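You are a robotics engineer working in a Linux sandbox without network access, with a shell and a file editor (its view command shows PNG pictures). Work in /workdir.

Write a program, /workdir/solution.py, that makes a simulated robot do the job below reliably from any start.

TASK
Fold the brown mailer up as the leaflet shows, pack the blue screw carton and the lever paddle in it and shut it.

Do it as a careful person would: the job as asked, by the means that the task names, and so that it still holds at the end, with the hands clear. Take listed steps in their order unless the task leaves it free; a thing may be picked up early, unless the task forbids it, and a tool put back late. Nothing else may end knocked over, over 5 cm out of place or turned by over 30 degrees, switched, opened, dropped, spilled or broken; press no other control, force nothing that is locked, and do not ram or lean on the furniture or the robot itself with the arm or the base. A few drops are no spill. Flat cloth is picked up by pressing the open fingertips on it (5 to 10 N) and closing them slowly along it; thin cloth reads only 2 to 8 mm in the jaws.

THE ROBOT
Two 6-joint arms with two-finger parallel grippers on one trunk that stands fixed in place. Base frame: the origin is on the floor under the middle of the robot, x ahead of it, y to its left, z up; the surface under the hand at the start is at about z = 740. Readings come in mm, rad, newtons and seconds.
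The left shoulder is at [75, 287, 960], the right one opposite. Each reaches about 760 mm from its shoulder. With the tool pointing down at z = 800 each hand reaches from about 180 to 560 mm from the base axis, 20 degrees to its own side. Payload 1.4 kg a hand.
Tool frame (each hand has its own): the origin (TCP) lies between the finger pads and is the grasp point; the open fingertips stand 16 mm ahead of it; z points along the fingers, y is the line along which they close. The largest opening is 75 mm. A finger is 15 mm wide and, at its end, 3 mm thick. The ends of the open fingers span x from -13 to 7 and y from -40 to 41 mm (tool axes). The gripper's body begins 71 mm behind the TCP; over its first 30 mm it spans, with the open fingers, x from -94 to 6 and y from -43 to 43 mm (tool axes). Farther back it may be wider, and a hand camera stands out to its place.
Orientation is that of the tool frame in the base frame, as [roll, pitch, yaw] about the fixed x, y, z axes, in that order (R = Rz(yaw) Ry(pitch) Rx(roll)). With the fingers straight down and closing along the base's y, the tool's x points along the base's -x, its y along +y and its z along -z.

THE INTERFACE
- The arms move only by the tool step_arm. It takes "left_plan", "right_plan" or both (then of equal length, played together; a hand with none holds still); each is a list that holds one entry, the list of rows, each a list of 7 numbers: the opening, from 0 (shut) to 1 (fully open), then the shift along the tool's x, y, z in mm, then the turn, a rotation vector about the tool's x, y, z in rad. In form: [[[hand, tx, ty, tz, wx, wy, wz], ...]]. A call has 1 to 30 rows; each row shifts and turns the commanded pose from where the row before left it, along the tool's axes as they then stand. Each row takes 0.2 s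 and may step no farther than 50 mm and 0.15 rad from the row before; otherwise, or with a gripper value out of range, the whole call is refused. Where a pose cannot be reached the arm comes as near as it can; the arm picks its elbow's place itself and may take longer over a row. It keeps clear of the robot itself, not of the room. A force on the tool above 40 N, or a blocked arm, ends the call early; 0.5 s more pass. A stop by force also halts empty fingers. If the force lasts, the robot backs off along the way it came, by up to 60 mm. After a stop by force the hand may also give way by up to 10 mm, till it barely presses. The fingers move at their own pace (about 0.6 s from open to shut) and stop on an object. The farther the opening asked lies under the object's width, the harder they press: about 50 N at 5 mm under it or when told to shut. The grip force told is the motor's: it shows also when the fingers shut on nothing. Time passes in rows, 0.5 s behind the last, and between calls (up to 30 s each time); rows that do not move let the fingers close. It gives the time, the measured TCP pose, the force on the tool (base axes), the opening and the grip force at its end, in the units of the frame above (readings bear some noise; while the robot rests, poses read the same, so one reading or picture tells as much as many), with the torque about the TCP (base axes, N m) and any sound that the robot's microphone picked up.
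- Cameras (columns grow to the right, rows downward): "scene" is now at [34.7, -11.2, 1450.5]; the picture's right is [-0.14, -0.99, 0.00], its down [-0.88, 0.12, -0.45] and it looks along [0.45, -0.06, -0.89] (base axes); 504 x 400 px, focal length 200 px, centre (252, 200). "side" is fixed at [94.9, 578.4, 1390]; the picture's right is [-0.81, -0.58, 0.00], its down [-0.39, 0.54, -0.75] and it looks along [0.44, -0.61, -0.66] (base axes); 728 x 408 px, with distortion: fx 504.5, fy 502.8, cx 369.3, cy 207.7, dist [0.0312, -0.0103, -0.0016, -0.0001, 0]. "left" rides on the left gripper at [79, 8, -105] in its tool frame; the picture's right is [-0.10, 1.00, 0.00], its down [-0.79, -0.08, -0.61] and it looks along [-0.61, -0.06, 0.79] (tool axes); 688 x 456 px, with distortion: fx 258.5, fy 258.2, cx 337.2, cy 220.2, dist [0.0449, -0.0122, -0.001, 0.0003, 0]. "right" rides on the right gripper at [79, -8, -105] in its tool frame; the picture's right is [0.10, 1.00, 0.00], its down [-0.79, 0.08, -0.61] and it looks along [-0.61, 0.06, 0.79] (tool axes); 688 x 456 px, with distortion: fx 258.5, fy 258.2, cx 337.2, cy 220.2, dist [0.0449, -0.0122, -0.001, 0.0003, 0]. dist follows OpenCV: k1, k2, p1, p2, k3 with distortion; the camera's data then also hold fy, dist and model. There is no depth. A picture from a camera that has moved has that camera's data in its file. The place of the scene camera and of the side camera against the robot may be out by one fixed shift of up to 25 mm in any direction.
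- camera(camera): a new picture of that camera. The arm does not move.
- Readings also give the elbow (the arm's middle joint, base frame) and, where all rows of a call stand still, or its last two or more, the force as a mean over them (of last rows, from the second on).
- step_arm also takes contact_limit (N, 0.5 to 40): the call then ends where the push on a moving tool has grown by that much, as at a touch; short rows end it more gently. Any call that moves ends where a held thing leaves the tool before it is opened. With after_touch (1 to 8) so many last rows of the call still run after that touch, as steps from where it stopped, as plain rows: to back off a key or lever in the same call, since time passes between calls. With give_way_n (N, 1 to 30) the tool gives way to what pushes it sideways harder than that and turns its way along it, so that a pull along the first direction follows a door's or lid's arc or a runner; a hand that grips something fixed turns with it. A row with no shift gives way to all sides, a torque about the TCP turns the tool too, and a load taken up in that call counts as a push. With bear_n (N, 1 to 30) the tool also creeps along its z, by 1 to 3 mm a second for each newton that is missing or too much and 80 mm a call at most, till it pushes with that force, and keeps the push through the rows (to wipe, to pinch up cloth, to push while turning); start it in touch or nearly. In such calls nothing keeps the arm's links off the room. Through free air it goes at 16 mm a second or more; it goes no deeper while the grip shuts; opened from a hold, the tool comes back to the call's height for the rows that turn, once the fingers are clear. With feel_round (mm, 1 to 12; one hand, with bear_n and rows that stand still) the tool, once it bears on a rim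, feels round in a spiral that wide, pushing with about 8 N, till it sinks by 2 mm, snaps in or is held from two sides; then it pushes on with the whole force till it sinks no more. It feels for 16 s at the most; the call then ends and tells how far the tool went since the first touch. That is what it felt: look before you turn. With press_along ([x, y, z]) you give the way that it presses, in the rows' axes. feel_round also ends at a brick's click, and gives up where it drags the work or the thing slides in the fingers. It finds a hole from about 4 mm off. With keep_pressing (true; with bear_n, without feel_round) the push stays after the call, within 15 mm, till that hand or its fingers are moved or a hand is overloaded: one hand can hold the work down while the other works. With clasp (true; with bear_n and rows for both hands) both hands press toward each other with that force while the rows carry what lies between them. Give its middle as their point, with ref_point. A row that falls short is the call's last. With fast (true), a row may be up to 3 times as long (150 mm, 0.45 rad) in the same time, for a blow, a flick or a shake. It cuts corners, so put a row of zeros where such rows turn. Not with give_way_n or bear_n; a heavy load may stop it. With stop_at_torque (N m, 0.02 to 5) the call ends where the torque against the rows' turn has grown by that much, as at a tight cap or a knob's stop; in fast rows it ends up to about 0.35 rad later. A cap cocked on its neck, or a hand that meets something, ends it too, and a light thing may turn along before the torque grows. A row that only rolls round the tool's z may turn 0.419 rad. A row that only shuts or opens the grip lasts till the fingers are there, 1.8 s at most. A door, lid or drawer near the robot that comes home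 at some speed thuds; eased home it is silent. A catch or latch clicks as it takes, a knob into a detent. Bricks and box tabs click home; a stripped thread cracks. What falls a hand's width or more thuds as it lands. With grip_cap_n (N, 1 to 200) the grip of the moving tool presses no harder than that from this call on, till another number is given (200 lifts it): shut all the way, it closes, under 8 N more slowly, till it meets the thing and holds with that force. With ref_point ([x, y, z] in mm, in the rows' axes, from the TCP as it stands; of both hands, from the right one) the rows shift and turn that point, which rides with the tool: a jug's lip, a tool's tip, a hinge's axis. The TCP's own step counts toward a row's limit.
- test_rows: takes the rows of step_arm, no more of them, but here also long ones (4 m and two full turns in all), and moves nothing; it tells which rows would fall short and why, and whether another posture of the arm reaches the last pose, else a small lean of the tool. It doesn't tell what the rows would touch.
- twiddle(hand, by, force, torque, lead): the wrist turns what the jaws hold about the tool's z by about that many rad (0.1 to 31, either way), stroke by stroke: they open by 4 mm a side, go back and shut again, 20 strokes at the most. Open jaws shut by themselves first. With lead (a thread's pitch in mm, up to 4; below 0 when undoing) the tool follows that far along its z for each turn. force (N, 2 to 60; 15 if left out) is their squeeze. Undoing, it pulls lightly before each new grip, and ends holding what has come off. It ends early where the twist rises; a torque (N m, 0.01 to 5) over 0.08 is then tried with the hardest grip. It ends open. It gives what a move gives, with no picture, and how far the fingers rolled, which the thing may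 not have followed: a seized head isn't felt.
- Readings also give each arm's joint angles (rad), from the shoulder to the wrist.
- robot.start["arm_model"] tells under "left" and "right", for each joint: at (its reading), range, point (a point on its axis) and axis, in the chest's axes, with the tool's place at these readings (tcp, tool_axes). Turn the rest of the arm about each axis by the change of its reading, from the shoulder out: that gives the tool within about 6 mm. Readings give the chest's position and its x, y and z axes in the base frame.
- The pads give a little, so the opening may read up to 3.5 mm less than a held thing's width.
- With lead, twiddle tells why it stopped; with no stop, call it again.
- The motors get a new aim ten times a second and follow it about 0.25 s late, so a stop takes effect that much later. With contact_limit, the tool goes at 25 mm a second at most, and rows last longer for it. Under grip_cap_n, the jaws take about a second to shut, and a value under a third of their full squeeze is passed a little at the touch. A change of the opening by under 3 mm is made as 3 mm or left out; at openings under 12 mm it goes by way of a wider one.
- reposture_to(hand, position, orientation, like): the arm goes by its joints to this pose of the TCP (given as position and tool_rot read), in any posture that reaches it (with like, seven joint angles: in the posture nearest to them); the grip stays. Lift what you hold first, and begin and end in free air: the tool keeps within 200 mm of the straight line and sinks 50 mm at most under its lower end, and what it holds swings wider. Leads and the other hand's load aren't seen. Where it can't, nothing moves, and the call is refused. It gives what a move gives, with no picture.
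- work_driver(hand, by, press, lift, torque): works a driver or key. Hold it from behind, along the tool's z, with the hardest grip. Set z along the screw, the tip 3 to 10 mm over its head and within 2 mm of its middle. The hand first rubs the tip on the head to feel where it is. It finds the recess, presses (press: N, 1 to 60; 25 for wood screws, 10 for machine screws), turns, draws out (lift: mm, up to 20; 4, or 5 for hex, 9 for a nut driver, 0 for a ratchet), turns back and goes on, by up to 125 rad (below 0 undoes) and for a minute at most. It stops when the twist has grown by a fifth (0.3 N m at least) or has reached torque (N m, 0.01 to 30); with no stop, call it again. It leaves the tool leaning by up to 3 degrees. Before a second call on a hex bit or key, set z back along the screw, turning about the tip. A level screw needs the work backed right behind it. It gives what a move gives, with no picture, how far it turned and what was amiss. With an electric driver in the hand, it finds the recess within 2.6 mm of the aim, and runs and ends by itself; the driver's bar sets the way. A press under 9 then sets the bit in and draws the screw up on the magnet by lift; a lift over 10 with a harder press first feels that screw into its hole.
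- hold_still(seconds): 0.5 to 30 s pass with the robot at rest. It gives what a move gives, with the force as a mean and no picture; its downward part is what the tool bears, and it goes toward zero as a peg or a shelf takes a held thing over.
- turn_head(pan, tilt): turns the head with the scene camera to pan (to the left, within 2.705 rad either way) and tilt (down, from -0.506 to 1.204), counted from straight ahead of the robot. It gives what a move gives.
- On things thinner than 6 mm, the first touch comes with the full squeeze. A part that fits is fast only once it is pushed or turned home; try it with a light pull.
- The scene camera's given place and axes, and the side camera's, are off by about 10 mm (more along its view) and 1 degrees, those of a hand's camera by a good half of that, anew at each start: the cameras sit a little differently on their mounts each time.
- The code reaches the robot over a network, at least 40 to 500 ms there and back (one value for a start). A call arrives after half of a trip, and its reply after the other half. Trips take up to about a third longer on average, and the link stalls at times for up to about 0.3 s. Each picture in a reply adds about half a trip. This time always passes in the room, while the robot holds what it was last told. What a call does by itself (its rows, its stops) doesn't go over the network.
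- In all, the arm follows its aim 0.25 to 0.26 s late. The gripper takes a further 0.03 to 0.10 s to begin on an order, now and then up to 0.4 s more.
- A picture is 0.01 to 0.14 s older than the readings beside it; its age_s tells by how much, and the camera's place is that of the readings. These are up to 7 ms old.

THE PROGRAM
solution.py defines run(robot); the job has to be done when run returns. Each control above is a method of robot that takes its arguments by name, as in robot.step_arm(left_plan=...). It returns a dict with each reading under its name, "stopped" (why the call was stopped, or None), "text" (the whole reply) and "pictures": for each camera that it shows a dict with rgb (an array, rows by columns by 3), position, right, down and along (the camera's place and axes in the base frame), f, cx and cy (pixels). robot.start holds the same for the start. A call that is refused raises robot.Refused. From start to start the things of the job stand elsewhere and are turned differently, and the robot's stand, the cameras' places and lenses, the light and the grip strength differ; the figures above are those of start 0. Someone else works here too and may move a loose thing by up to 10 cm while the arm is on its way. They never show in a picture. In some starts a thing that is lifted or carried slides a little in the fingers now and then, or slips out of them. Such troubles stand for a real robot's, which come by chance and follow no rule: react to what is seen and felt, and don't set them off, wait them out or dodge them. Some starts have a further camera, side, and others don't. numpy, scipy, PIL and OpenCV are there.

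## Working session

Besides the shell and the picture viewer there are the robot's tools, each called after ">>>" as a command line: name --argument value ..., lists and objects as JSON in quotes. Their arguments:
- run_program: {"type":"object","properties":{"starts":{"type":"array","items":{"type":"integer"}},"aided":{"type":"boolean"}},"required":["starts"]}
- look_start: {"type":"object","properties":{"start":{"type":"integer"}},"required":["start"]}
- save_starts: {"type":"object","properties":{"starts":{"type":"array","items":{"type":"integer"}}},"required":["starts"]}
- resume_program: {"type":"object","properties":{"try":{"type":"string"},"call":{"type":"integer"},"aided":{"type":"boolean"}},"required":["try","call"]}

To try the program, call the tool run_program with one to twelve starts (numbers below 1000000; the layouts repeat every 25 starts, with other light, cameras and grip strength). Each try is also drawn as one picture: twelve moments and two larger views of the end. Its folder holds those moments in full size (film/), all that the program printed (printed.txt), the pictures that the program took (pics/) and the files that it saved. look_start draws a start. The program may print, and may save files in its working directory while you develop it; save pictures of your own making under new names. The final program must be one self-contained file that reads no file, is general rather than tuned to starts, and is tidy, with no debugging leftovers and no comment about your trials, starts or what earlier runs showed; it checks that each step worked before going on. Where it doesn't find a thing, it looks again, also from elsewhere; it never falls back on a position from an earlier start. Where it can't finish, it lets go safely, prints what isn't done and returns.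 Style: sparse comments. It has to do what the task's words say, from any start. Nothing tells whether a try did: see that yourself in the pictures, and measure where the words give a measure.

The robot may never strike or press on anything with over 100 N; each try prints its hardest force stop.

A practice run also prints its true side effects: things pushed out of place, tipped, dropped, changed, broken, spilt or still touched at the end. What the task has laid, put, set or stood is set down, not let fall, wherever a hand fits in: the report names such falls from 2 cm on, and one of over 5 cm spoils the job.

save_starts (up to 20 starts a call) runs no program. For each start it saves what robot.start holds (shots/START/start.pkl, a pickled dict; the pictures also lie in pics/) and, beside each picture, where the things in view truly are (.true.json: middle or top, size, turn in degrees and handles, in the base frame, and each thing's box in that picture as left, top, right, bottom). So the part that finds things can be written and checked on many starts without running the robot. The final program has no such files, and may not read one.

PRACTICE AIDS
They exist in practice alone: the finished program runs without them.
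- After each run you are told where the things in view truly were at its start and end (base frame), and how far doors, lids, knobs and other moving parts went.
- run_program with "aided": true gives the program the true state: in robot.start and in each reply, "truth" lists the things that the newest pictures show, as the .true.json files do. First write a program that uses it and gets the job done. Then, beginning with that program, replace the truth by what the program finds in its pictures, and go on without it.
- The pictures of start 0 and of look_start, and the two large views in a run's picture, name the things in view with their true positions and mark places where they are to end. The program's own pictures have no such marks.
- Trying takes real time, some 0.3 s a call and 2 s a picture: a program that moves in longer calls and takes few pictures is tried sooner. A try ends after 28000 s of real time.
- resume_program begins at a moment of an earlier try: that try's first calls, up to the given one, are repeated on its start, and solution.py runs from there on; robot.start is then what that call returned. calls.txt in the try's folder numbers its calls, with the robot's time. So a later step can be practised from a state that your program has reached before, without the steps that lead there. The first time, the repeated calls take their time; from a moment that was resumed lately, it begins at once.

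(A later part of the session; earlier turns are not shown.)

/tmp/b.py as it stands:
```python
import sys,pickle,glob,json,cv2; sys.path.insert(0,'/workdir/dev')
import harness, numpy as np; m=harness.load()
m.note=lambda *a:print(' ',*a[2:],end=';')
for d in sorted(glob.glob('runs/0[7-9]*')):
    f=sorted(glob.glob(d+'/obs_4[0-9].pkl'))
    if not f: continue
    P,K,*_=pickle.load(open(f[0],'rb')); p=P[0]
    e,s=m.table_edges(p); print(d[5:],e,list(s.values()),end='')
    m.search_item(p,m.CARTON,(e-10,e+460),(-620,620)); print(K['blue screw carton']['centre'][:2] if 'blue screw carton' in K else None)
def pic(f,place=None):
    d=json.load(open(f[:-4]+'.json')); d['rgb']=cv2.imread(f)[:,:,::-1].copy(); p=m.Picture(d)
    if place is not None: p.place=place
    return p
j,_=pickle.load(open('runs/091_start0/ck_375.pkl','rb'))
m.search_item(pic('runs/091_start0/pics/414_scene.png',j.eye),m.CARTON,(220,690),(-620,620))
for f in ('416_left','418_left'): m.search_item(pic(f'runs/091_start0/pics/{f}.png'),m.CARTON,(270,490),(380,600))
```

```bash
cd /workdir; cat dev/p3_scout.py; cat dev/harness.py; cat b.py
```

```text
# ---------------------------------------------------------------- keeping track

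# Where a hand looks from: the spot it looks at, its height, and the swing, lean and sway of its fingers.
STATIONS = [(-60, 110, 150, 0, 0, 0), (-40, 60, 110, 50, 5, -20), (0, 30, 130, 95, 10, 10), (0, -40, 70, 30, 25, 15),
            (-70, 0, 100, -20, -10, -10), (-30, 30, 140, -60, 10, 15), (20, 90, 90, -95, 20, -10), (-40, 120, 60, -20, 30, 0),
            (-90, 20, 60, -50, 5, 15)]


class Scout(Rig):
    """Knows where the mailer is and how its creases stand, and calibrates the arms and the scene camera on it."""

    def __init__(self, robot):
        super().__init__(robot)
        self.box = self.eye = self.edge = self.sides = None
        self.angles, self.slack = {}, set()
        self.views, self.tips, self.empty, self.places = [], {}, {}, {}

    def at(self, x, y, z, heading=0, pitch=0, roll=0):
        """A fingertip pose in the box's frame; heading counts from the direction of the lid."""
        return self.box @ pose([x, y, z], facing(90 + heading, pitch, roll))

    def slant(self, spot, azimuth=0, lean=0, heading=0):
        """A fingertip pose in the box's frame, the fingers leant toward azimuth; both angles count left from the lid's way."""
        toward = about(UP, 90 + azimuth)
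        return self.box @ pose(spot, toward @ about([0, -1, 0], lean) @ toward.T @ facing(90 + heading))

    def hinge(self, name, along=0):
        return self.box @ folded(self.angles)[PANELS[name][0]] @ CREASES[name][0] @ pose([0, along, 0])

    def parked(self, arm):
        return pose([270, arm.side * 450, 960], facing(arm.side * 10))

    def park(self, *arms):
        self.travel({arm: [arm.above(arm.goal, max(150, arm.goal[2, 3] - TABLE)), self.parked(arm)] for arm in arms or self.arms})

    def scene(self):
        picture = self.look()
        if self.eye is not None:
            picture.place = self.eye
        return picture

    def find_blank(self):
        self.park()
        for pan, tilt in ((0, 1.1), (0.25, 1.0), (-0.25, 1.0)):
            self.take(self.robot.turn_head(pan=pan, tilt=tilt))
            picture = self.look()
            blank = search_blank(picture)
            if blank is not None:
                self.box = fit_mailer([picture], blank, {}, {}, 20, [0]).box
                return True

    def observe(self, loose=None, hands=()):
        """Updates the mailer's place and the loose creases, given with how many degrees each may be off; tells how far it had moved."""
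        pictures, before = [self.scene(), *map(self.look, hands)], self.box
        free = {**dict.fromkeys(self.slack, 8), **(loose or {})}
        fits = [fit_mailer(pictures, *scan_mailer(pictures, self.box, self.angles, free, shift), free, 8, [0] + [1.5] * len(hands))
                for shift in (0.1, 6, 35)]
        fit = max(fits, key=lambda f: f.share - moved(before, f.box) / 2000)
        report(self, pictures, fit, loose)
        if fit.share < 0.2:
            raise Failed("the mailer is not in sight")
        self.box = fit.box
        self.angles.update({name: fit.angles[name] for name in loose or ()})
        return moved(before, self.box)

    def viewpoint(self, arm, target, height, swing, lean, sway):
        """A pose from which the hand's camera sees the target above its own fingers."""
        spot = target + height * UP
        for _ in range(4):
            T = arm.leaning(spot, arm.bearing(spot) + arm.side * swing, lean, arm.side * sway)
            camera = T @ pose(-TIP) @ arm.mount
            ray = camera[:3, :3] @ [0, -0.3, 1]
            spot = spot + 0.8 * (target - camera[:3, 3] - ray * (target[2] - camera[2, 3]) / ray[2])
            spot[0] = max(spot[0], 260)
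        return T

    def survey(self, arm):
        """One hand looks at the flat blank from several sides."""
        middle, pictures = apply(self.box, [0, 50, 0]), []
        for dx, dy, *station in STATIONS:
            self.travel({arm: self.viewpoint(arm, middle + [dx, arm.side * dy, 0], *station)}, grips={arm: [1]})
            pictures.append(self.look(arm))
        self.park(arm)
        starts, views = [self.box @ pose([x, y, 0]) for x in (-60, -30, 0, 30, 60) for y in (-60, -30, 0, 30, 60)], []
        blank = max((fit_mailer(pictures[:1], B, {}, {}, 20, [0], (30, 20, 12, 8, 4)) for B in starts), key=lambda f: f.share).box
        for picture in pictures:
            fit = fit_mailer([picture], blank, {}, {}, 0, [15], (30, 20, 12, 8, 4, 3, 3))
            if fit.share > 0.25:
                views.append((picture, inv(blank) @ fit.cameras[0], np.linalg.inv(fit.covariance[3:, 3:]), 0))
        self.tips[arm] = fingertip_pixels(pictures)
        return views

    def calibrate(self):
        views = self.survey(self.left) + self.survey(self.right)
        if self.observe() > 3 or len(views) < 14 or any(tips is None for tips in self.tips.values()):
            return False
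        (blank,), misfit = calibrate(self.arms, views, self.tips, [self.box])
        note("calibration", np.round(misfit, 1), *(np.round(a.cal, 1) for a in self.arms))
        picture = self.look()
        picture.place = blank @ inv(self.box) @ picture.place
        self.eye = picture.place = fit_mailer([picture], blank, {}, {}, 0, [12]).cameras[0]
        self.box, (self.edge, self.sides), self.views = blank, table_edges(picture), views
        for arm in self.arms:
            arm.goal = arm.tip()
        return True

    def find_item(self, item):
        """Looks for an item on the table: from the head, then from each hand."""
        self.park()
        bounds = (self.edge - 10, self.edge + 460), (-620, 620)
        place = search_item(self.scene(), item, *bounds)
        for arm in self.arms:
            for x, y in ((120, 450), (300, 380), (200, 150)):
                if place is None:
                    target = np.array([self.edge + x, arm.side * y, TABLE])
                    self.travel({arm: self.viewpoint(arm, target, 260, 0, 10, 0)}, grips={arm: [1]})
                    place = search_item(self.look(arm), item, *bounds)
                    self.park(arm)
        if place is None:
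            raise Failed(f"the {item.name} is not in sight")
        self.places[item.name] = place
        return place
"""dev only: builds the program from its parts, adds checkpoints, logging and debug pictures"""
import os, sys, pickle, types, glob, time, traceback
import numpy as np
np.set_printoptions(precision=1,suppress=True,linewidth=220)
def load():
    m=types.ModuleType('prog'); sys.modules['prog']=m; m.note=note; m.dbg=dbg; m.mark=mark; m.DRY=DRY; m.report=report; m.shot=shot
    for f in sorted(glob.glob('/workdir/dev/p[0-9]_*.py')): exec(compile(open(f).read(),f,'exec'),m.__dict__)
    return m
LOG=[None]
def note(*a):
    s=' '.join(str(round(float(x),1)) if isinstance(x,(float,np.floating)) else str(x) for x in a)
    if LOG[0] is None: print(s)
    else: LOG[0].write(s+'\n'); LOG[0].flush()
class Wrap:
    def __init__(s,robot,n=0): s.r=robot; s.n=n; s.start=robot.start; s.Refused=robot.Refused; s.truth=robot.start.get('truth'); s.last=__import__('collections').defaultdict(int,robot.start); s.T={}
    def __getattr__(s,k):
        f=getattr(s.r,k)
        def g(**kw):
            prev=s.last; t=time.time(); r=f(**kw); s.n+=1; a=s.T.setdefault(k,[0,0,0]); a[0]+=1; a[1]+=time.time()-t; a[2]+=r.get('time_s',s.last.get('time_s',0))-s.last.get('time_s',0); TIMES.update(s.T)
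            if r.get('truth'): s.truth=r['truth']; KNOW.update({t['name']:t for t in r['truth']})
            if 'time_s' in r: s.last=r
            for key in r:
                if key not in KNOWN and key!='stops so far' and not key.startswith('stopped') and not key.startswith(('left_','right_')) and 'joints allow' not in key: note('  [',s.n,key,':',r[key],']')
            if r.get('stopped'): note('  [',s.n,'STOPPED',r['stopped'][:70],'forces before',prev['left_contact_force'],prev['right_contact_force'],'after',r['left_contact_force'],r['right_contact_force'],']')
            return r
        return g
KNOWN={'stopped','text','time_s','chest position','chest axes','head pan, tilt','truth','pictures','taken'}
def short(n): return n.replace('brown mailer ','').replace('right ','R').replace('left ','L').replace(' wall','').replace('front ear','fe').replace('back ear','be').replace('lid wing','wing')
def state(job,tag='',cams=('scene',)):
    """takes pictures (so the truth is fresh) and logs the true angles"""
    if DRY[0]: return {}
    T={t['name']:t for t in job.robot.truth or []} if not cams else {}
    for c in cams:
        p=job.look({'left':job.left,'right':job.right}.get(c)); SHOTS.append((f'{job.robot.n} {tag}',p.rgb,c))
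        for t in job.robot.truth or []: T[t['name']]=t
        KNOW.update({t['name']:t for t in job.robot.truth or []})
        pickle.dump(([p],dict(KNOW),job.box,dict(job.angles),None,getattr(job,'gauge',None),set(job.slack)),open(f'obs_{job.robot.n}.pkl','wb'))
    m=T.get('brown mailer',{})
    D=sys.modules['prog'].inv(job.box)@true_box(job) if m else np.eye(4)
    return f"#{job.robot.n} {tag} | box {D[0,3]:.0f} {D[1,3]:.0f} {sys.modules['prog'].yaw_of(D):.0f}"+(f" tilt {m.get('tilt')}" if m.get('tilt') else '')+' | '+line()
SHOTS=[]; KNOW={}; TIMES={}
def sheet():
    import cv2
    if not SHOTS: return
    ims=[]
    for tag,rgb,c in SHOTS:
        rgb=np.asarray(rgb)
        if c=='scene': rgb=rgb[90:290,110:394]
        elif c!='side': rgb=rgb[60:340,130:544]
        im=cv2.resize(rgb,(560,380),interpolation=cv2.INTER_CUBIC); im=(255*(im/255.)**0.8).astype(np.uint8)
        cv2.putText(im,tag,(5,20),0,0.6,(255,255,0),2); ims.append(im)
    for k in range(0,len(ims),12):
        P=ims[k:k+12]; P+=[P[0]*0]*(-len(P)%3)
        cv2.imwrite(f'sheet{k//12}.jpg',np.vstack([np.hstack(P[i:i+3]) for i in range(0,len(P),3)])[:,:,::-1],[1,88])
def mark(job,name):
    if DRY[0]: return
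    w=job.robot; job.robot=None
    for v in job.views: v[0].cache=v[0].small=None
    V=job.views; job.views=V if name in('cal',) else []
    pickle.dump((job,w.n),open(f'ck_{w.n}.pkl','wb')); job.robot=w; job.views=V
    note('==',name,'call',w.n,'t',w.last.get('time_s'))
def begin(robot,m,ck=None):
    LOG[0]=open('log.txt','w')
    if ck is None: job=m.Job(Wrap(robot))
    else: job,n=pickle.load(open(glob.glob(f'/workdir/runs/{ck[0]:03d}_*{ck[2] if ck[2:] else str()}/ck_{ck[1]}.pkl')[0],'rb')); job.robot=Wrap(robot,n)
    JOB[0]=job; return job
JOB=[None]
def guard(f):
    def run(robot):
        t=time.time()
        try: f(robot)
        except Exception: note(traceback.format_exc()[-900:])
        finally: sheet(); JOB[0] and mark(JOB[0],'end'); note('real s',time.time()-t,{k:np.round(v) for k,v in TIMES.items()})
    return run
DRY=[False]; ROWS=[0]; TRACE=[]

def dbg(tag,arm=None,frame=None,cams=()):
    """logs true angles and the arm's tip (and tilt) in a frame"""
    j=JOB[0]; m=sys.modules['prog']
    if DRY[0]: return
    T=state(j,tag,cams)
    if arm is not None:
        F=m.inv(j.box if frame is None else frame); P=F@arm.tip(); G=F@arm.goal; r=lambda v:' '.join(f'{x:.0f}' for x in v)
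        T+=f" | tip {r(P[:3,3])} off {r(P[:3,3]-G[:3,3])} F {r(F[:3,:3]@(np.linalg.solve(arm.jacobian(arm.q,m.TIP)[1].T,arm.lag()*m.STIFFNESS*1000))[:3])} o{arm.opening:.0f} g{j.robot.last[arm.name+'_grip_force']:.0f}"
    note(T)
def true(name,default=0):
    return next((t['now'] for n,t in KNOW.items() if short(n)==name),default)
KEY={'front':'front wall','back':'back wall','lid':'lid','tuck':'tuck flap'}
for s_,w_ in ((1,'right'),(-1,'left')):
    KEY.update({('front ear',s_):w_+' front ear',('back ear',s_):w_+' back ear',('wing',s_):w_+' lid wing',('outer',s_):w_+' outer wall',('rim',s_):w_+' wall top',('inner',s_):w_+' inner wall'})
def true_box(job):
    m=sys.modules['prog']; b=KNOW['brown mailer']; return getattr(job,'gauge',np.eye(4))@m.flat(*b['centre'][:2],b['yaw'])
def gauge(job):
    m=sys.modules['prog']
    if 'brown mailer' in KNOW:
        job.gauge=np.eye(4); job.gauge=job.box@m.inv(true_box(job)); note('gauge',job.box[:2,3]-KNOW['brown mailer']['centre'][:2],m.yaw_of(job.gauge),'edge',job.edge)
def report(job,pictures,fit,loose):
    m=sys.modules['prog']; n=job.robot.n
    for p in pictures: p.cache=p.small=None
    pickle.dump((pictures,dict(KNOW),job.box,dict(job.angles),loose,getattr(job,'gauge',None),set(job.slack)),open(f'obs_{n}.pkl','wb'))
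    SHOTS.append((f'{n} obs',pictures[0].rgb,'scene'))
    if 'brown mailer' not in KNOW: return note(f'#{n} obs',fit.box[:2,3],m.yaw_of(fit.box),'share',int(fit.share*100),{k:round(fit.angles[k]) for k in loose or ()})
    D=m.inv(true_box(job))@fit.box; M=m.inv(job.box)@fit.box
    note(f'#{n} obs err',D[:2,3],m.yaw_of(D),'moved',M[:2,3],m.yaw_of(M),'share',int(fit.share*100),' '.join(f"{short(KEY[k])}:{fit.angles[k]:.0f}/{true(short(KEY[k])):.0f}" for k in loose or ()),'|',line())
def line():
    return ' '.join(f"{short(n)}={t['now']:.0f}" for n,t in sorted(KNOW.items()) if 'now' in t and abs(t['now'])>1.5 and abs(t['now']-LASTLINE.get(n,0))>1.5 and not LASTLINE.update({n:t['now']}))
LASTLINE={}
def shot(job,arm):
    if DRY[0]: return
    p=job.look(arm); SHOTS.append((f'{job.robot.n} shot',p.rgb,arm.name)); pickle.dump(([p],dict(KNOW),job.box,dict(job.angles),None,getattr(job,'gauge',None),set(job.slack)),open(f'obs_{job.robot.n}.pkl','wb'))
WANT={2:{'front':40},4:{'tuck flap':10},5:{'back':66},6:{'front':70},8:{'Lbe':60,'Lfe':60},9:{'Rbe':60,'Rfe':60},10:{'Rwall top':74},11:{'Lwall top':74},14:{'Lwing':95,'Rwing':95}}
SHOW={2:['front'],3:['front'],4:['tuck flap'],5:['back','lid'],6:['front','back'],7:['front','back'],8:['Lbe','Lfe','back','front'],9:['Rbe','Rfe','back','front'],10:['Rwall top','Rinner','Router'],11:['Lwall top','Linner','Louter','Rwall top'],14:['Lwing','Rwing','tuck flap','lid'],15:['lid','tuck flap','Lwing','Rwing']}
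def go(j,first=-1,last=99,strict=True):
    """runs the job's steps first..last; stops where the truth shows a failure"""
    if first<0: j.ensure(*j.steps()[0]); j.ensure(*j.steps()[1]); gauge(j); mark(j,'cal')
    for k,step in enumerate(j.steps()[2:],-4):
        k=k if k>1 else (k+4)/5
        if first<=k<=last:
            note('STEP',k); j.ensure(*step)
            note('END',f"{k}@{j.robot.last['time_s']:.0f}",*[f'{true(n):.0f}' for n in SHOW.get(k,())])
            for n,v in WANT.get(k,{}).items():
                if strict and KNOW and true(n)<v: return note('ABORT',n,true(n))
"""b.py [N] : brief logs of the last N runs;  b.py RUN_START STEP[-STEP] [width]: that step's log"""
import sys,glob,os,re,shutil
a=sys.argv[1:]
if a and '_' in a[0]:
    r,s=a[0].split('_'); L=open(f'/workdir/runs/{int(r):03d}_start{s}/log.txt').read().split('\n'); lo,hi=(a[1].split('-')*2)[:2]; k=-1
    for l in L:
        if l.startswith('STEP'): k=float(l.split()[1])
        if float(lo)<=k<=float(hi) and not re.match('STEP|search|lift |real',l): print(l.replace('STOPPED stopped in','STOP').replace('wall top','rim').replace('the held thing left the tool','HELD')[:int(a[2]) if a[2:] else 135])
else:
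  for d in sorted(glob.glob('/workdir/runs/*'),key=os.path.getmtime)[-int(a[0] if a else 2):]:
    out=[]; tries=0; f=0
    L=open(d+'/log.txt').read().split('\n')
    for i,l in enumerate(L):
        if l.startswith('STEP'): tries=f=0
        if l.startswith('==') and not l.startswith('== end'): tries+=1
        if 'STOPPED' in l and 'left the tool' not in l: f+=1
        if l.startswith('END'): (tries>1 or f or ' ' in l[4:] or l[4:6] in ('12','13')) and out.append('['+l[4:]+(f' x{tries}' if tries>1 else '')+(f' F{f}' if f else '')+']')
        if l.startswith(('FAILED','ABORT')): out.append('\n  '+l[:150]+'\n')
        if re.match(r'[\w.]*(Error|Failed|Refused|Overload)\b',l): out.append('\n  '+'\n  '.join(x.strip()[:150] for x in L[i-3:i+1])+'\n')
    print(d.split('/')[-1],' '.join(out))
  os.system('date')
```

```bash
cd /workdir; python b.py 94_10 14-15 170 | head -70
```

```text
== fold the wings and the tuck flap call 415 t 760.1
#417 astride | box 3 -0 -1 |  | tip -18 1 -20 off -1 1 1 F -3 5 -1 o75 g0
#419 pinched lid | box 5 1 0 | lid=-2 | tip -65 56 105 off 0 -0 1 F 1 -9 5 o2 g33
#420 swung | box 4 -0 0 | back=91 lid=22 | tip -69 38 101 off -3 -2 -0 F 2 -7 -5 o2 g33
#421 obs err [0.3 0.1] 0.5 moved [ 4.4 -0.3] 0.7 share 82  | 
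#425 arc 34 46 1.0 | box -0 -0 -1 | tuck flap=42 | tip 38 -4 -2 off -4 -4 4 F -4 1 7 o56 g0
#426 arc 69 42 1.0 | box -0 -0 -1 | lid=24 tuck flap=76 | tip 15 -4 11 off -2 -4 2 F -8 -0 2 o56 g0
#427 arc 108 38 1.0 | box -0 -0 -1 | tuck flap=113 | tip -12 -4 8 off -4 -4 -0 F -4 5 -9 o56 g0
#429 left | box -0 -0 -1 | tuck flap=61 | tip 59 -7 5 off 1 -2 -3 F 9 5 -1 o56 g0
#431 swung | box 4 3 0 | lid=-5 | tip -69 62 103 off -4 3 -2 F -0 13 -9 o2 g32
#435 obs err [0.8 0.4] -0.3 moved [4.6 3.3] 0.2 share 90  | 
#440 obs err [0.9 0.8] -0.5 moved [-1.  -1.6] -1.2 share 88 Rwing:13/13 | Rwing=13
#440 arc 6 50 1.0 | box -1 -1 0 |  | tip 49 -4 -23 off -0 -5 3 F -2 7 19 o56 g0
#442 obs err [ 0.3 -0.1] -0.0 moved [-0.6 -0.9] -0.6 share 89 Rwing:40/40 | Lwing=2 Rwing=40
#442 arc 34 48 1.0 | box -0 0 0 |  | tip 40 -3 -1 off 4 -4 2 F -9 6 19 o56 g0
#444 obs err [ 0.3 -0. ] 0.0 moved [-0.   0.1] 0.1 share 89 Rwing:74/73 | Rwing=73
#444 arc 66 44 1.0 | box -0 0 -0 |  | tip 18 -3 12 off 1 -3 2 F -4 1 -2 o56 g0
#446 obs err [0.6 0.8] -0.2 moved [0.3 0.8] 0.8 share 85 Rwing:101/103 | Rwing=103
#446 arc 98 37 1.0 | box -1 -1 0 |  | tip -5 2 9 off 1 2 -2 F -0 -1 -12 o56 g0
#448 obs err [0.3 0.2] -0.3 moved [0.8 1.4] 0.9 share 84 Rwing:120/125 | Rwing=125
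#448 arc 120 36 1.0 | box -0 -0 0 |  | tip -18 2 3 off -1 2 -3 F -4 -1 -11 o56 g1
#450 pinched folded wing | box -0 -1 -1 | Rwing=172 | tip 64 58 115 off 5 0 1 F 2 12 -2 o5 g22
#455 left | box -1 -0 -1 |  | tip 63 1 -1 off 2 -3 -2 F 8 2 -15 o30 g0
#456 obs err [0.9 0.4] -0.1 moved [-0.4  0.3] -0.8 share 86  | 
#460 obs err [0.5 0.7] -0.4 moved [-0.4  0.3] -0.4 share 87 Lwing:17/17 | Lwing=17
#460 arc 8 51 1.0 | box -1 -1 0 |  | tip 51 3 -21 off 0 3 -1 F 1 -5 13 o56 g0
#462 obs err [0.6 0.7] -0.3 moved [ 0.1 -0.1] 0.1 share 88 Lwing:46/45 | Lwing=45
#462 arc 36 46 1.0 | box -1 -1 0 |  | tip 37 2 -1 off 2 2 -1 F -2 -6 14 o56 g0
#464 obs err [0.7 0.7] -0.5 moved [ 0.1 -0. ] -0.2 share 88 Lwing:79/78 | Lwing=78
#464 arc 67 41 1.0 | box -1 -1 1 |  | tip 16 -0 10 off 1 -0 0 F 1 1 -16 o56 g0
#466 obs err [0.7 1. ] 0.4 moved [0.1 0.4] -0.1 share 83 Lwing:100/112 | Lwing=112
#466 arc 104 38 1.0 | box -1 -1 -0 |  | tip -9 -2 9 off -2 -2 -0 F 3 1 -23 o56 g0
#468 obs err [1. 1.] -0.4 moved [-0.7  0.9] -0.8 share 83 Lwing:118/130 | Lwing=130
#468 arc 122 37 1.0 | box -1 -1 0 |  | tip -19 -3 3 off -2 -3 -2 F -3 2 -19 o56 g0
  [ 469 STOP row 7 (left hand): HELD; the comman forces before [-6.7, 4.5, 2.6] [2.6, -1.1, 15.7] after [0.1, 0.0, 0.0] [-0.4, -0.5, 0.7] ]
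#474 pinched folded wing | box -1 0 -1 | Lwing=172 | tip -63 59 115 off -4 2 1 F -0 15 -3 o6 g23
#476 left | box 2 4 2 | Rwing=104 | tip 58 -6 2 off 4 -1 0 F 22 1 -28 o30 g0
#477 obs err [0.7 0.9] 0.2 moved [2.6 5. ] 2.6 share 90  | 
#478 swung | box 2 1 2 | lid=42 | tip -59 18 100 off -1 -4 1 F 5 -3 -14 o5 g21
#479 obs err [ 1.  -0.2] -0.1 moved [3.4 0.8] 1.7 share 89  | 
END 14@848 172 103 60 42
== shut the lid call 479 t 847.7
#484 astride | box 0 1 0 |  | tip 9 1 11 off -2 1 -1 F 12 -15 16 o60 g0
#485 ridge | box 0 3 1 | tuck flap=92 | tip -24 -2 19 off -4 -2 -1 F -1 -8 12 o60 g1
#486 ridge | box 1 8 3 | lid=46 tuck flap=115 | tip -31 -1 13 off 1 -1 -2 F 7 -11 17 o38 g2
#489 left | box 2 15 1 | Lwing=103 lid=48 tuck flap=109 | tip 50 3 6 off 0 1 2 F 9 -15 -7 o23 g0
#490 holder gone | box 1 16 1 |  | tip 31 -6 115 off -0 1 0 F 6 -9 -3 o38 g2
#491 entered | box 0 20 2 | front=91 lid=82 tuck flap=76 | tip 33 -30 68 off 3 -8 -8 F 7 -5 -8 o38 g1
#492 on finger [ 34. -18.  74.] [ 33. -15.  79.] | box 2 19 1 | lid=85 tuck flap=62 | tip 34 -41 67 off 1 -4 -5 F -1 4 -2 o47 g1
#493 on finger [ 33. -19.  73.] [ 33. -15.  79.] | box 2 17 0 | tuck flap=60 | tip 34 -53 70 off 1 -4 -6 F 9 -12 2 o70 g1
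#494 on finger [ 34. -21.  70.] [ 33. -19.  70.] | box 3 16 0 | tuck flap=50 | tip 34 -55 67 off 1 -2 0 F 5 -10 -15 o70 g0
#495 press | box 3 16 0 | tuck flap=47 | tip 34 -55 66 off -0 -0 1 F 3 -6 -16 o70 g1
#496 press | box 3 16 0 | lid=87 tuck flap=39 | tip 36 -60 62 off 2 -4 -2 F 1 -2 -23 o70 g1
#500 obs err [-0. -1.] -0.0 moved [ 3.1 14.6] 0.1 share 94 lid:54/53 tuck flap:98/52 | lid=53 tuck flap=52
== shut the lid call 501 t 889.7
#506 astride | box 0 1 0 |  | tip 8 -1 15 off -2 -1 3 F 18 -18 29 o60 g0
#507 ridge | box -1 14 3 | lid=58 tuck flap=62 | tip -30 -2 14 off -10 -2 -7 F 1 -7 12 o63 g0
#508 ridge | box -4 35 10 | lid=66 tuck flap=65 | tip -45 -3 18 off -12 -3 3 F 16 -14 18 o38 g0
#511 left | box -4 35 10 |  | tip 471 -185 -22 off 1 -2 0 F 12 6 -15 o23 g0
#512 holder gone | box -4 35 10 |  | tip 33 -2 101 off -0 -1 -1 F 5 -9 -2 o38 g0
#513 entered | box -0 19 4 | lid=84 | tip 37 -32 65 off 7 -11 -10 F 4 -4 -8 o38 g0
#514 on finger [ 37. -19.  73.] [ 36. -17.  77.] | box 1 19 4 | tuck flap=60 | tip 37 -41 66 off 0 -2 -3 F -2 5 -2 o48 g2
#515 on finger [ 36. -18.  72.] [ 36. -17.  77.] | box 2 18 4 | tuck flap=57 | tip 36 -53 68 off -1 -2 -5 F 6 -13 1 o70 g1
#516 on finger [ 35. -20.  70.] [ 36. -21.  70.] | box 3 17 4 | lid=86 tuck flap=50 | tip 36 -55 66 off -1 0 0 F 2 -6 -13 o70 g1
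#517 press | box 3 17 4 | tuck flap=48 | tip 35 -56 66 off -1 -0 2 F 3 -5 -16 o70 g1
#518 press | box 3 17 4 | tuck flap=40 | tip 37 -59 63 off 2 -4 -1 F 2 -4 -23 o70 g1
#522 obs err [-0.5 -1.1] 0.3 moved [ 2.4 15.9] 3.3 share 93 lid:55/54 tuck flap:95/52 | lid=54 tuck flap=52
== shut the lid call 523 t 928.1
#525 astride | box 0 1 -0 |  | tip 9 0 12 off -1 0 -0 F 2 -4 14 o60 g0
#526 ridge | box 0 15 4 | lid=58 tuck flap=62 | tip -30 -1 13 off -10 -1 -7 F 1 -7 13 o61 g0
```

```bash
cd /workdir; python b.py 94_9 14-15 170 | head -60
```

```text
== fold the wings and the tuck flap call 388 t 758.2
#391 astride | box 2 -1 -0 |  | tip -17 0 -22 off -0 0 -1 F -4 -5 18 o74 g0
#393 pinched lid | box 4 2 -0 | back=90 front=89 | tip -66 58 106 off -0 1 2 F 5 -18 4 o3 g32
#394 swung | box 3 1 1 | lid=22 | tip -68 40 101 off -2 -1 -1 F 1 -10 -4 o3 g32
#395 obs err [0.4 1.4] -0.4 moved [3.1 2.1] 0.5 share 86  | 
#399 arc 33 47 1.0 | box -0 -1 0 | tuck flap=42 | tip 40 -1 -2 off -2 -1 4 F 3 -13 15 o56 g0
#400 arc 66 42 1.0 | box -0 -1 0 | tuck flap=74 | tip 17 -2 10 off -0 -2 1 F -9 -1 4 o56 g0
#401 arc 103 38 1.0 | box -0 -1 0 | tuck flap=108 | tip -8 -2 9 off -2 -2 -0 F -4 7 -10 o56 g0
#402 arc 122 36 1.0 | box -0 -0 0 | tuck flap=125 | tip -19 -2 2 off -2 -2 -2 F -6 5 -8 o56 g1
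#404 left | box -0 -0 0 | tuck flap=69 | tip 54 -2 0 off 3 1 -2 F 8 -2 2 o56 g0
#406 swung | box 2 2 0 tilt 2 | lid=-4 | tip -69 63 103 off -4 2 -3 F -1 11 -10 o3 g32
#410 obs err [0.  2.3] 0.1 moved [1.7 3.9] 0.5 share 90  | 
#415 obs err [-0.1  1.4] -0.2 moved [-1.1 -2.9] -1.3 share 89 Rwing:14/14 | lid=-5 Rwing=14
#415 arc 2 48 1.0 | box 0 -1 0 |  | tip 48 -3 -26 off -2 -3 1 F 1 8 20 o56 g0
#417 obs err [0.4 1.5] -0.7 moved [-0.5 -0.9] -0.5 share 90 Rwing:40/40 | Lwing=2 Rwing=40
#417 arc 32 45 1.0 | box -0 -1 1 |  | tip 39 -2 -4 off 0 -2 0 F -1 8 16 o56 g0
#419 obs err [0.4 1.7] -0.7 moved [0.  0.2] 0.1 share 89 Rwing:74/74 | Rwing=74
#419 arc 66 40 1.0 | box -0 -2 1 |  | tip 16 -0 9 off -3 -0 -1 F 3 2 -6 o56 g0
#421 obs err [0.5 1. ] -0.3 moved [0.1 0.3] 0.4 share 84 Rwing:100/108 | Rwing=108
#421 arc 104 37 1.0 | box -1 -1 0 |  | tip -9 2 8 off -3 3 -2 F 4 1 -15 o56 g0
#423 obs err [0.2 1.2] -0.4 moved [0.7 1.2] 0.9 share 85 Rwing:121/128 | Rwing=128
#423 arc 124 36 1.0 | box -0 -1 0 |  | tip -20 2 2 off -3 2 -5 F -4 -1 -10 o56 g1
#425 pinched folded wing | box -1 -2 -1 | Rwing=172 | tip 60 58 117 off 2 1 3 F 1 10 -2 o6 g22
#430 left | box -1 -2 -1 |  | tip 62 0 -2 off 2 -4 -2 F 11 2 -18 o30 g0
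#431 obs err [0.5 1.2] -0.2 moved [-0.7 -1. ] -0.8 share 89  | 
#436 obs err [0.3 1.8] -0.5 moved [-0.2  0.7] -0.3 share 88 Lwing:19/18 | Lwing=18
#436 arc 11 52 1.0 | box -0 -2 0 |  | tip 51 2 -18 off 0 2 1 F -0 -5 15 o55 g0
#438 obs err [0.4 1.7] -0.4 moved [ 0.1 -0.2] 0.1 share 88 Lwing:50/50 | Lwing=50
#438 arc 41 46 1.0 | box -0 -2 0 |  | tip 35 1 2 off 1 1 1 F -5 -5 16 o55 g0
#440 obs err [0.4 1.8] -0.5 moved [0.  0.1] -0.1 share 89 Lwing:85/84 | Lwing=84
#440 arc 75 41 1.0 | box -0 -2 0 |  | tip 10 -0 12 off -1 -0 1 F 2 2 -13 o55 g0
#442 obs err [-0.   1.4] -0.1 moved [-0.4  0.7] -0.6 share 84 Lwing:111/115 | Lwing=115
#442 arc 109 40 1.0 | box 0 -1 0 |  | tip -13 -2 10 off -1 -2 2 F 1 2 -21 o55 g0
#444 pinched folded wing | box -1 -1 0 | Lwing=172 | tip -62 59 116 off -4 2 2 F -2 16 -4 o6 g21
#446 left | box 2 3 2 | Rwing=104 | tip 51 -3 2 off 1 2 -2 F 8 1 -10 o30 g0
#447 obs err [0.6 1.1] 0.3 moved [2.5 3.7] 2.4 share 87  | 
#448 swung | box 4 2 2 | lid=42 | tip -59 19 101 off -1 -3 1 F 6 -3 -16 o5 g19
#449 obs err [-0.1 -0. ] -0.1 moved [4.4 1.8] 1.6 share 90  | 
END 14@852 172 103 68 42
== shut the lid call 449 t 852.1
#452 astride | box 0 0 0 |  | tip 11 -1 11 off 0 -1 -1 F -4 9 -11 o60 g0
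#453 ridge | box 0 1 1 | tuck flap=94 | tip -24 -1 18 off -3 -1 -2 F -3 -4 8 o60 g1
  [ 454 STOP row 5 (right hand): HELD; the comma forces before [0.7, 1.9, 11.0] [-2.6, 0.3, 4.8] after [0.4, 1.1, 2.3] [-0.2, -0.4, 1.0] ]
#455 ridge | box 1 9 3 | lid=45 tuck flap=115 | tip -31 -1 8 off 2 -1 -7 F 4 -8 11 o38 g1
#458 left | box 2 13 2 | Lwing=103 tuck flap=112 | tip 51 -0 4 off 1 0 2 F 10 -12 -7 o23 g0
#459 holder gone | box 2 14 2 |  | tip 31 -3 119 off -1 1 0 F 4 -5 -3 o38 g1
#460 entered | box 0 13 2 | lid=73 tuck flap=106 | tip 30 -24 80 off 0 -2 4 F 0 1 -13 o38 g1
#461 on finger [ 31. -14.  91.] [30. -9. 92.] | box 4 6 -1 | tuck flap=102 | tip 31 -37 83 off 1 -5 -0 F -9 10 -3 o47 g0
#462 on finger [ 32. -16.  87.] [30. -9. 92.] | box 5 3 -1 | lid=76 | tip 32 -51 84 off 2 -7 -5 F 8 -11 1 o70 g0
#463 on finger [ 41. -29.  65.] [ 30. -13.  70.] | box 13 -5 -2 | lid=92 tuck flap=88 | tip 40 -64 63 off 10 -15 -4 F 2 -4 -14 o70 g0
#464 press | box 13 -5 -2 |  | tip 40 -65 62 off -1 -1 1 F 3 -4 -16 o70 g0
#465 press | box 13 -5 -2 |  | tip 41 -68 59 off 2 -4 -1 F 1 -2 -23 o70 g0
#469 obs err [0.7 0.3] -0.1 moved [13.2 -4.7] -2.0 share 87 lid:100/92 tuck flap:88/88 | 
END 15@896 92 88 103 103
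== end call 470 t 895.8
```

```bash
cd /workdir; for r in runs/0{8,9}*; do grep -H -E "^#[0-9]+ (holder gone|entered)" $r/log.txt | head -2 | cut -c6-130; done
```

```text
090_start17/log.txt:#462 holder gone | box 0 6 2 |  | tip 30 -9 117 off 0 -1 -1 F 2 -7 -4 o38 g2
090_start17/log.txt:#463 entered | box -1 15 3 | front=91 lid=74 tuck flap=102 | tip 30 -23 81 off -0 -2 5 F -2 2 -13 o38 g0
091_start0/log.txt:#498 holder gone | box 1 9 4 | Lwing=103 | tip 31 -5 118 off 0 -0 -0 F 2 -6 -3 o36 g2
091_start0/log.txt:#499 entered | box -1 13 4 | lid=75 tuck flap=108 | tip 31 -22 77 off 1 -0 1 F -1 -1 -10 o36 g2
091_start2/log.txt:#635 holder gone | box -76 19 8 |  | tip 33 6 117 off 1 -2 -2 F 2 -6 1 o38 g0
091_start2/log.txt:#636 entered | box -79 6 8 |  | tip 38 -32 65 off 8 -11 -11 F -7 3 -10 o38 g0
091_start4/log.txt:#447 holder gone | box 2 10 1 | tuck flap=113 | tip 31 -6 117 off -0 0 0 F 1 -4 -3 o38 g2
091_start4/log.txt:#448 entered | box 0 14 2 | front=90 lid=74 tuck flap=107 | tip 30 -21 78 off 0 1 2 F -1 -1 -10 o38 g0
093_start2/log.txt:#469 holder gone | box 1 9 2 |  | tip 33 -9 120 off -1 -1 -0 F -2 -0 -1 o38 g2
093_start2/log.txt:#470 entered | box -3 16 2 | front=91 lid=73 tuck flap=103 | tip 30 -22 82 off -0 -0 6 F -8 5 -13 o38 g0
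094_start10/log.txt:#490 holder gone | box 1 16 1 |  | tip 31 -6 115 off -0 1 0 F 6 -9 -3 o38 g2
094_start10/log.txt:#491 entered | box 0 20 2 | front=91 lid=82 tuck flap=76 | tip 33 -30 68 off 3 -8 -8 F 7 -5 -8 o38 g1
094_start6/log.txt:#472 holder gone | box 2 11 2 | tuck flap=113 | tip 29 -5 119 off -1 0 0 F 1 -3 -3 o37 g1
094_start6/log.txt:#473 entered | box 1 14 2 | lid=74 tuck flap=107 | tip 30 -22 80 off -0 0 4 F 1 -1 -11 o37 g0
094_start9/log.txt:#459 holder gone | box 2 14 2 |  | tip 31 -3 119 off -1 1 0 F 4 -5 -3 o38 g1
094_start9/log.txt:#460 entered | box 0 13 2 | lid=73 tuck flap=106 | tip 30 -24 80 off 0 -2 4 F 0 1 -13 o38 g1
```

```bash
cd /workdir; sed -n 1,75p dev/p2_see.py; cat dry.py | head -70
```

```text
# ---------------------------------------------------------------- the mailer's panels
# The mailer's frame: origin under the middle of its floor, x to its right, y toward the lid.

HALF_DEPTH = 56.5


def mirrored(half):
    return half + [(-x, y) for x, y in half[::-1]]


def panel_table():
    """For each panel: its parent, a point on its crease, the way it points when flat, its outline."""
    panels = {
        "floor": (None, (0, 0), 0, mirrored([(93.2, -56.5), (93.2, 56.5)])),
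        "front": ("floor", (0, -56.5), -90, mirrored([(3, -111.5), (8, -115), (10, -121.4), (90, -121.4), (90, -56.5)])),
        "back": ("floor", (0, 56.5), 90, mirrored([(90, 56.5), (90, 121.4)])),
        "lid": ("back", (0, 121.4), 90, mirrored([(82.3, 121.4), (82.3, 231.1)])),
        "tuck": ("lid", (0, 231.1), 90, mirrored([(77, 231.1), (77, 270), (71.5, 283.5), (58, 289.5)])),
    }
    ear = [(90, 59.5), (141, 59.5), (141, 104), (120, 117.5), (90, 118.5)]
    wing = [(82.3, 124), (100, 129.5), (110, 137), (125, 153), (138, 170), (138, 204), (82.3, 223)]
    inner = [(165.2, 54), (227.5, 51), (227.5, 41), (230.3, 39), (230.3, 21), (227.5, 19)]
    for s in (1, -1):
        for name, parent, (x, y), shape in (
                ("front ear", "front", (90, -89), [(x, -y) for x, y in ear]), ("back ear", "back", (90, 89), ear),
                ("wing", "lid", (82.3, 187), wing),
                ("outer", "floor", (93.2, 0), [(93.2, -58), (158.4, -58), (158.4, 58), (93.2, 58)]),
                ("rim", ("outer", s), (158.4, 0), [(158.4, -54.4), (165.2, -54.3), (165.2, 54.3), (158.4, 54.4)]),
                ("inner", ("rim", s), (165.2, 0), inner + [(x, -y) for x, y in inner[::-1]])):
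            panels[name, s] = (parent, (s * x, y), 90 - 90 * s, [(s * x, y) for x, y in shape])
    return panels


PANELS = panel_table()


def crease(name):
    """A crease's frame on the flat blank: x points along the flap, z up, the origin in mid card."""
    _, (x, y), way, _ = PANELS[name]
    return pose([x, y, CARD / 2], about(UP, way))


CREASES = {name: (crease(name), inv(crease(name))) for name in PANELS}


def folded(angles):
    """Where each panel is, in the mailer's frame, for these crease angles."""
    places = {None: np.eye(4)}
    for name, (parent, *_) in PANELS.items():
        c, s = np.cos(np.radians(angles.get(name, 0))), np.sin(np.radians(angles.get(name, 0)))
        there, back = CREASES[name]
        places[name] = places[parent] @ there @ np.array([[c, 0, -s, 0], [0, 1, 0, 0], [s, 0, c, 0], [0, 0, 0, 1]]) @ back
    del places[None]
    return places


def lineage(name):
    return [name, *lineage(PANELS[name][0])] if name else []


def edge_samples():
    """Points in mid card along all outlines: their panel, place and direction."""
    rows = []
    for k, shape in enumerate(OUTLINES):
        for a, b in zip(shape, np.roll(shape, -1, 0)):
            count = int(np.linalg.norm(b - a) / 5)
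            rows += [(k, a + (b - a) * (i + 0.5) / count, unit(b - a)) for i in range(count)]
    return map(np.array, zip(*rows))


def flat_map():
    """Which panel lies at each half millimetre of the flat blank."""
    labels = np.full((1200, 1200), 255, np.uint8)
"""offline reach / clearance check of the whole job on the saved layouts"""
import sys,pickle,traceback; sys.path.insert(0,'/workdir/dev')
import numpy as np, harness, coll, glob, json
m=harness.load(); harness.DRY[0]=True
def truth(k):
    T={}
    for f in glob.glob(f'/workdir/shots/{k}/pics/*.true.json'):
        d=json.load(open(f)); d=d if isinstance(d,list) else d.get('things',d)
        for t in d: T[t['name']]=t
    return T
EDGES={}
class Dry:
    Refused=Exception
    def __getattr__(s,k): return lambda **kw:{}
GOAL={}; ROWS=[0]; SEEN=set()
def send(self,aims,grips=None,**o):
    worst=[]; hits=[(99,)]
    for i in range(max(map(len,aims.values()))):
        for arm,q in aims.items():
            arm.aim=q[min(i,len(q)-1)]
            if grips and arm in grips: arm.grip=grips[arm][min(i,len(grips[arm])-1)]; arm.opening=75*arm.grip
        L,R=self.arms; worst.append(coll.clear(L,L.aim,L.grip,R,R.aim,R.grip))
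        if FREE[0] and self.box is not None and self.slack:
            for arm in aims: hits.append(coll.to_box(m,arm,arm.aim,arm.grip,self.box,self.angles,rmin=0))
    w=np.min(worst,0); ROWS[0]+=len(worst)+4
    where=' '.join(f'{f.name}:{f.lineno}' for f in traceback.extract_stack() if ('p3' in f.filename or 'p4' in f.filename or 'p5' in f.filename) and f.name!='ensure')
    if w.min()<LIMIT and where not in SEEN: SEEN.add(where); print('  !! clearance arms/platform',w,where)
    h=min(hits,key=lambda h:h[0])
    if h[0]<BOXLIM and where+'b' not in SEEN: SEEN.add(where+'b'); print('  !! mailer',h,where)
    for arm,q in aims.items(): arm.q=arm.solve(GOAL.get(arm,arm.goal),q[-1])[0]-arm.cal[6:12]/1000
LIMIT=0; FREE=[False]; BOXLIM=6
f0=m.Rig.follow
def follow(self,paths,*a,**k): GOAL.update({x:p[-1] for x,p in paths.items()}); FREE[0]=k.get('free') and '-b' in sys.argv; f0(self,paths,*a,**k); FREE[0]=False
m.Rig.follow=follow; m.Rig.send=send; m.Rig.take=lambda s,r:r; m.Rig.look=lambda s,a=None:None
def observe(self,loose=None,hands=()):
    for k in loose or ():
        if k[0]=='inner': self.angles[k]=16
        if k=='lid' and self.angles[k]==88: self.angles[k]=91
    if self.angles.get('front')==45: self.angles['front']=LIFTED[0]
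    return 0
m.Scout.observe=observe; m.Scout.scene=lambda s:None
PLACE={}
m.Scout.find_item=lambda s,item:(s.park(),s.places.update(PLACE),PLACE[item.name])[2]
m.search_item=lambda p,item,x,y:PLACE[item.name]
pick0,put0=m.Packer.pick,m.Packer.put
def pick(s,item,*a):
    s.item=item; r=pick0(s,item,*a); s.g=r[1]; return r
def put(s,arm,T,over):
    item=s.item; put0(s,arm,T,over); P=T@m.inv(s.g); print('   put',item.name,PLACE[item.name][:2,3],'->',P[:2,3]) if VERB else 0; PLACE[item.name]=m.flat(*P[:2,3],m.yaw_of(P))
m.Packer.pick,m.Packer.put=pick,put
LIFTED=[60]; lift0=m.Hands.lift
def lift(s,arm,fork,length,tops):
    if length==64.9: LIFTED[0]=22 if max(tops)<35 else 60; print('   front lift',arm.name,fork.way,fork.pitch,round(fork.force),tops)
    lift0(s,arm,fork,length,tops)
m.Hands.lift=lift
FILL=[0]
def filled(s): return 1000*sum(m.gap(P,s.box)[0]<70 for P in PLACE.values())
m.Packer.filled=filled
l0=m.Sides.press_rim
def press_rim(s,arm,fork,*a):
    s.clicks+=len(a)>4
m.Sides.press_rim=press_rim
def recover(s): raise SystemError
m.Job.recover=recover
VERB=True
if not VERB or '-q' in sys.argv: m.note=lambda *a:a[0]=='shove' and harness.note('  ',*a); VERB=False
for k in [int(a) for a in sys.argv[1:] if a.isdigit()] or range(25):
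    S=pickle.load(open(f'/workdir/shots/{k}/start.pkl','rb')); T=truth(k); r=Dry(); r.start=S; j=m.Job(r); ROWS[0]=0; SEEN.clear(); GOAL.clear()
    for arm in j.arms: arm.q=np.array(S[arm.name+'_joint angles'])[m.JOINTS]; arm.aim=arm.q.copy(); arm.goal=arm.tip()
    b=T['brown mailer']; j.box=m.flat(*b['centre'][:2],b['yaw'])
```

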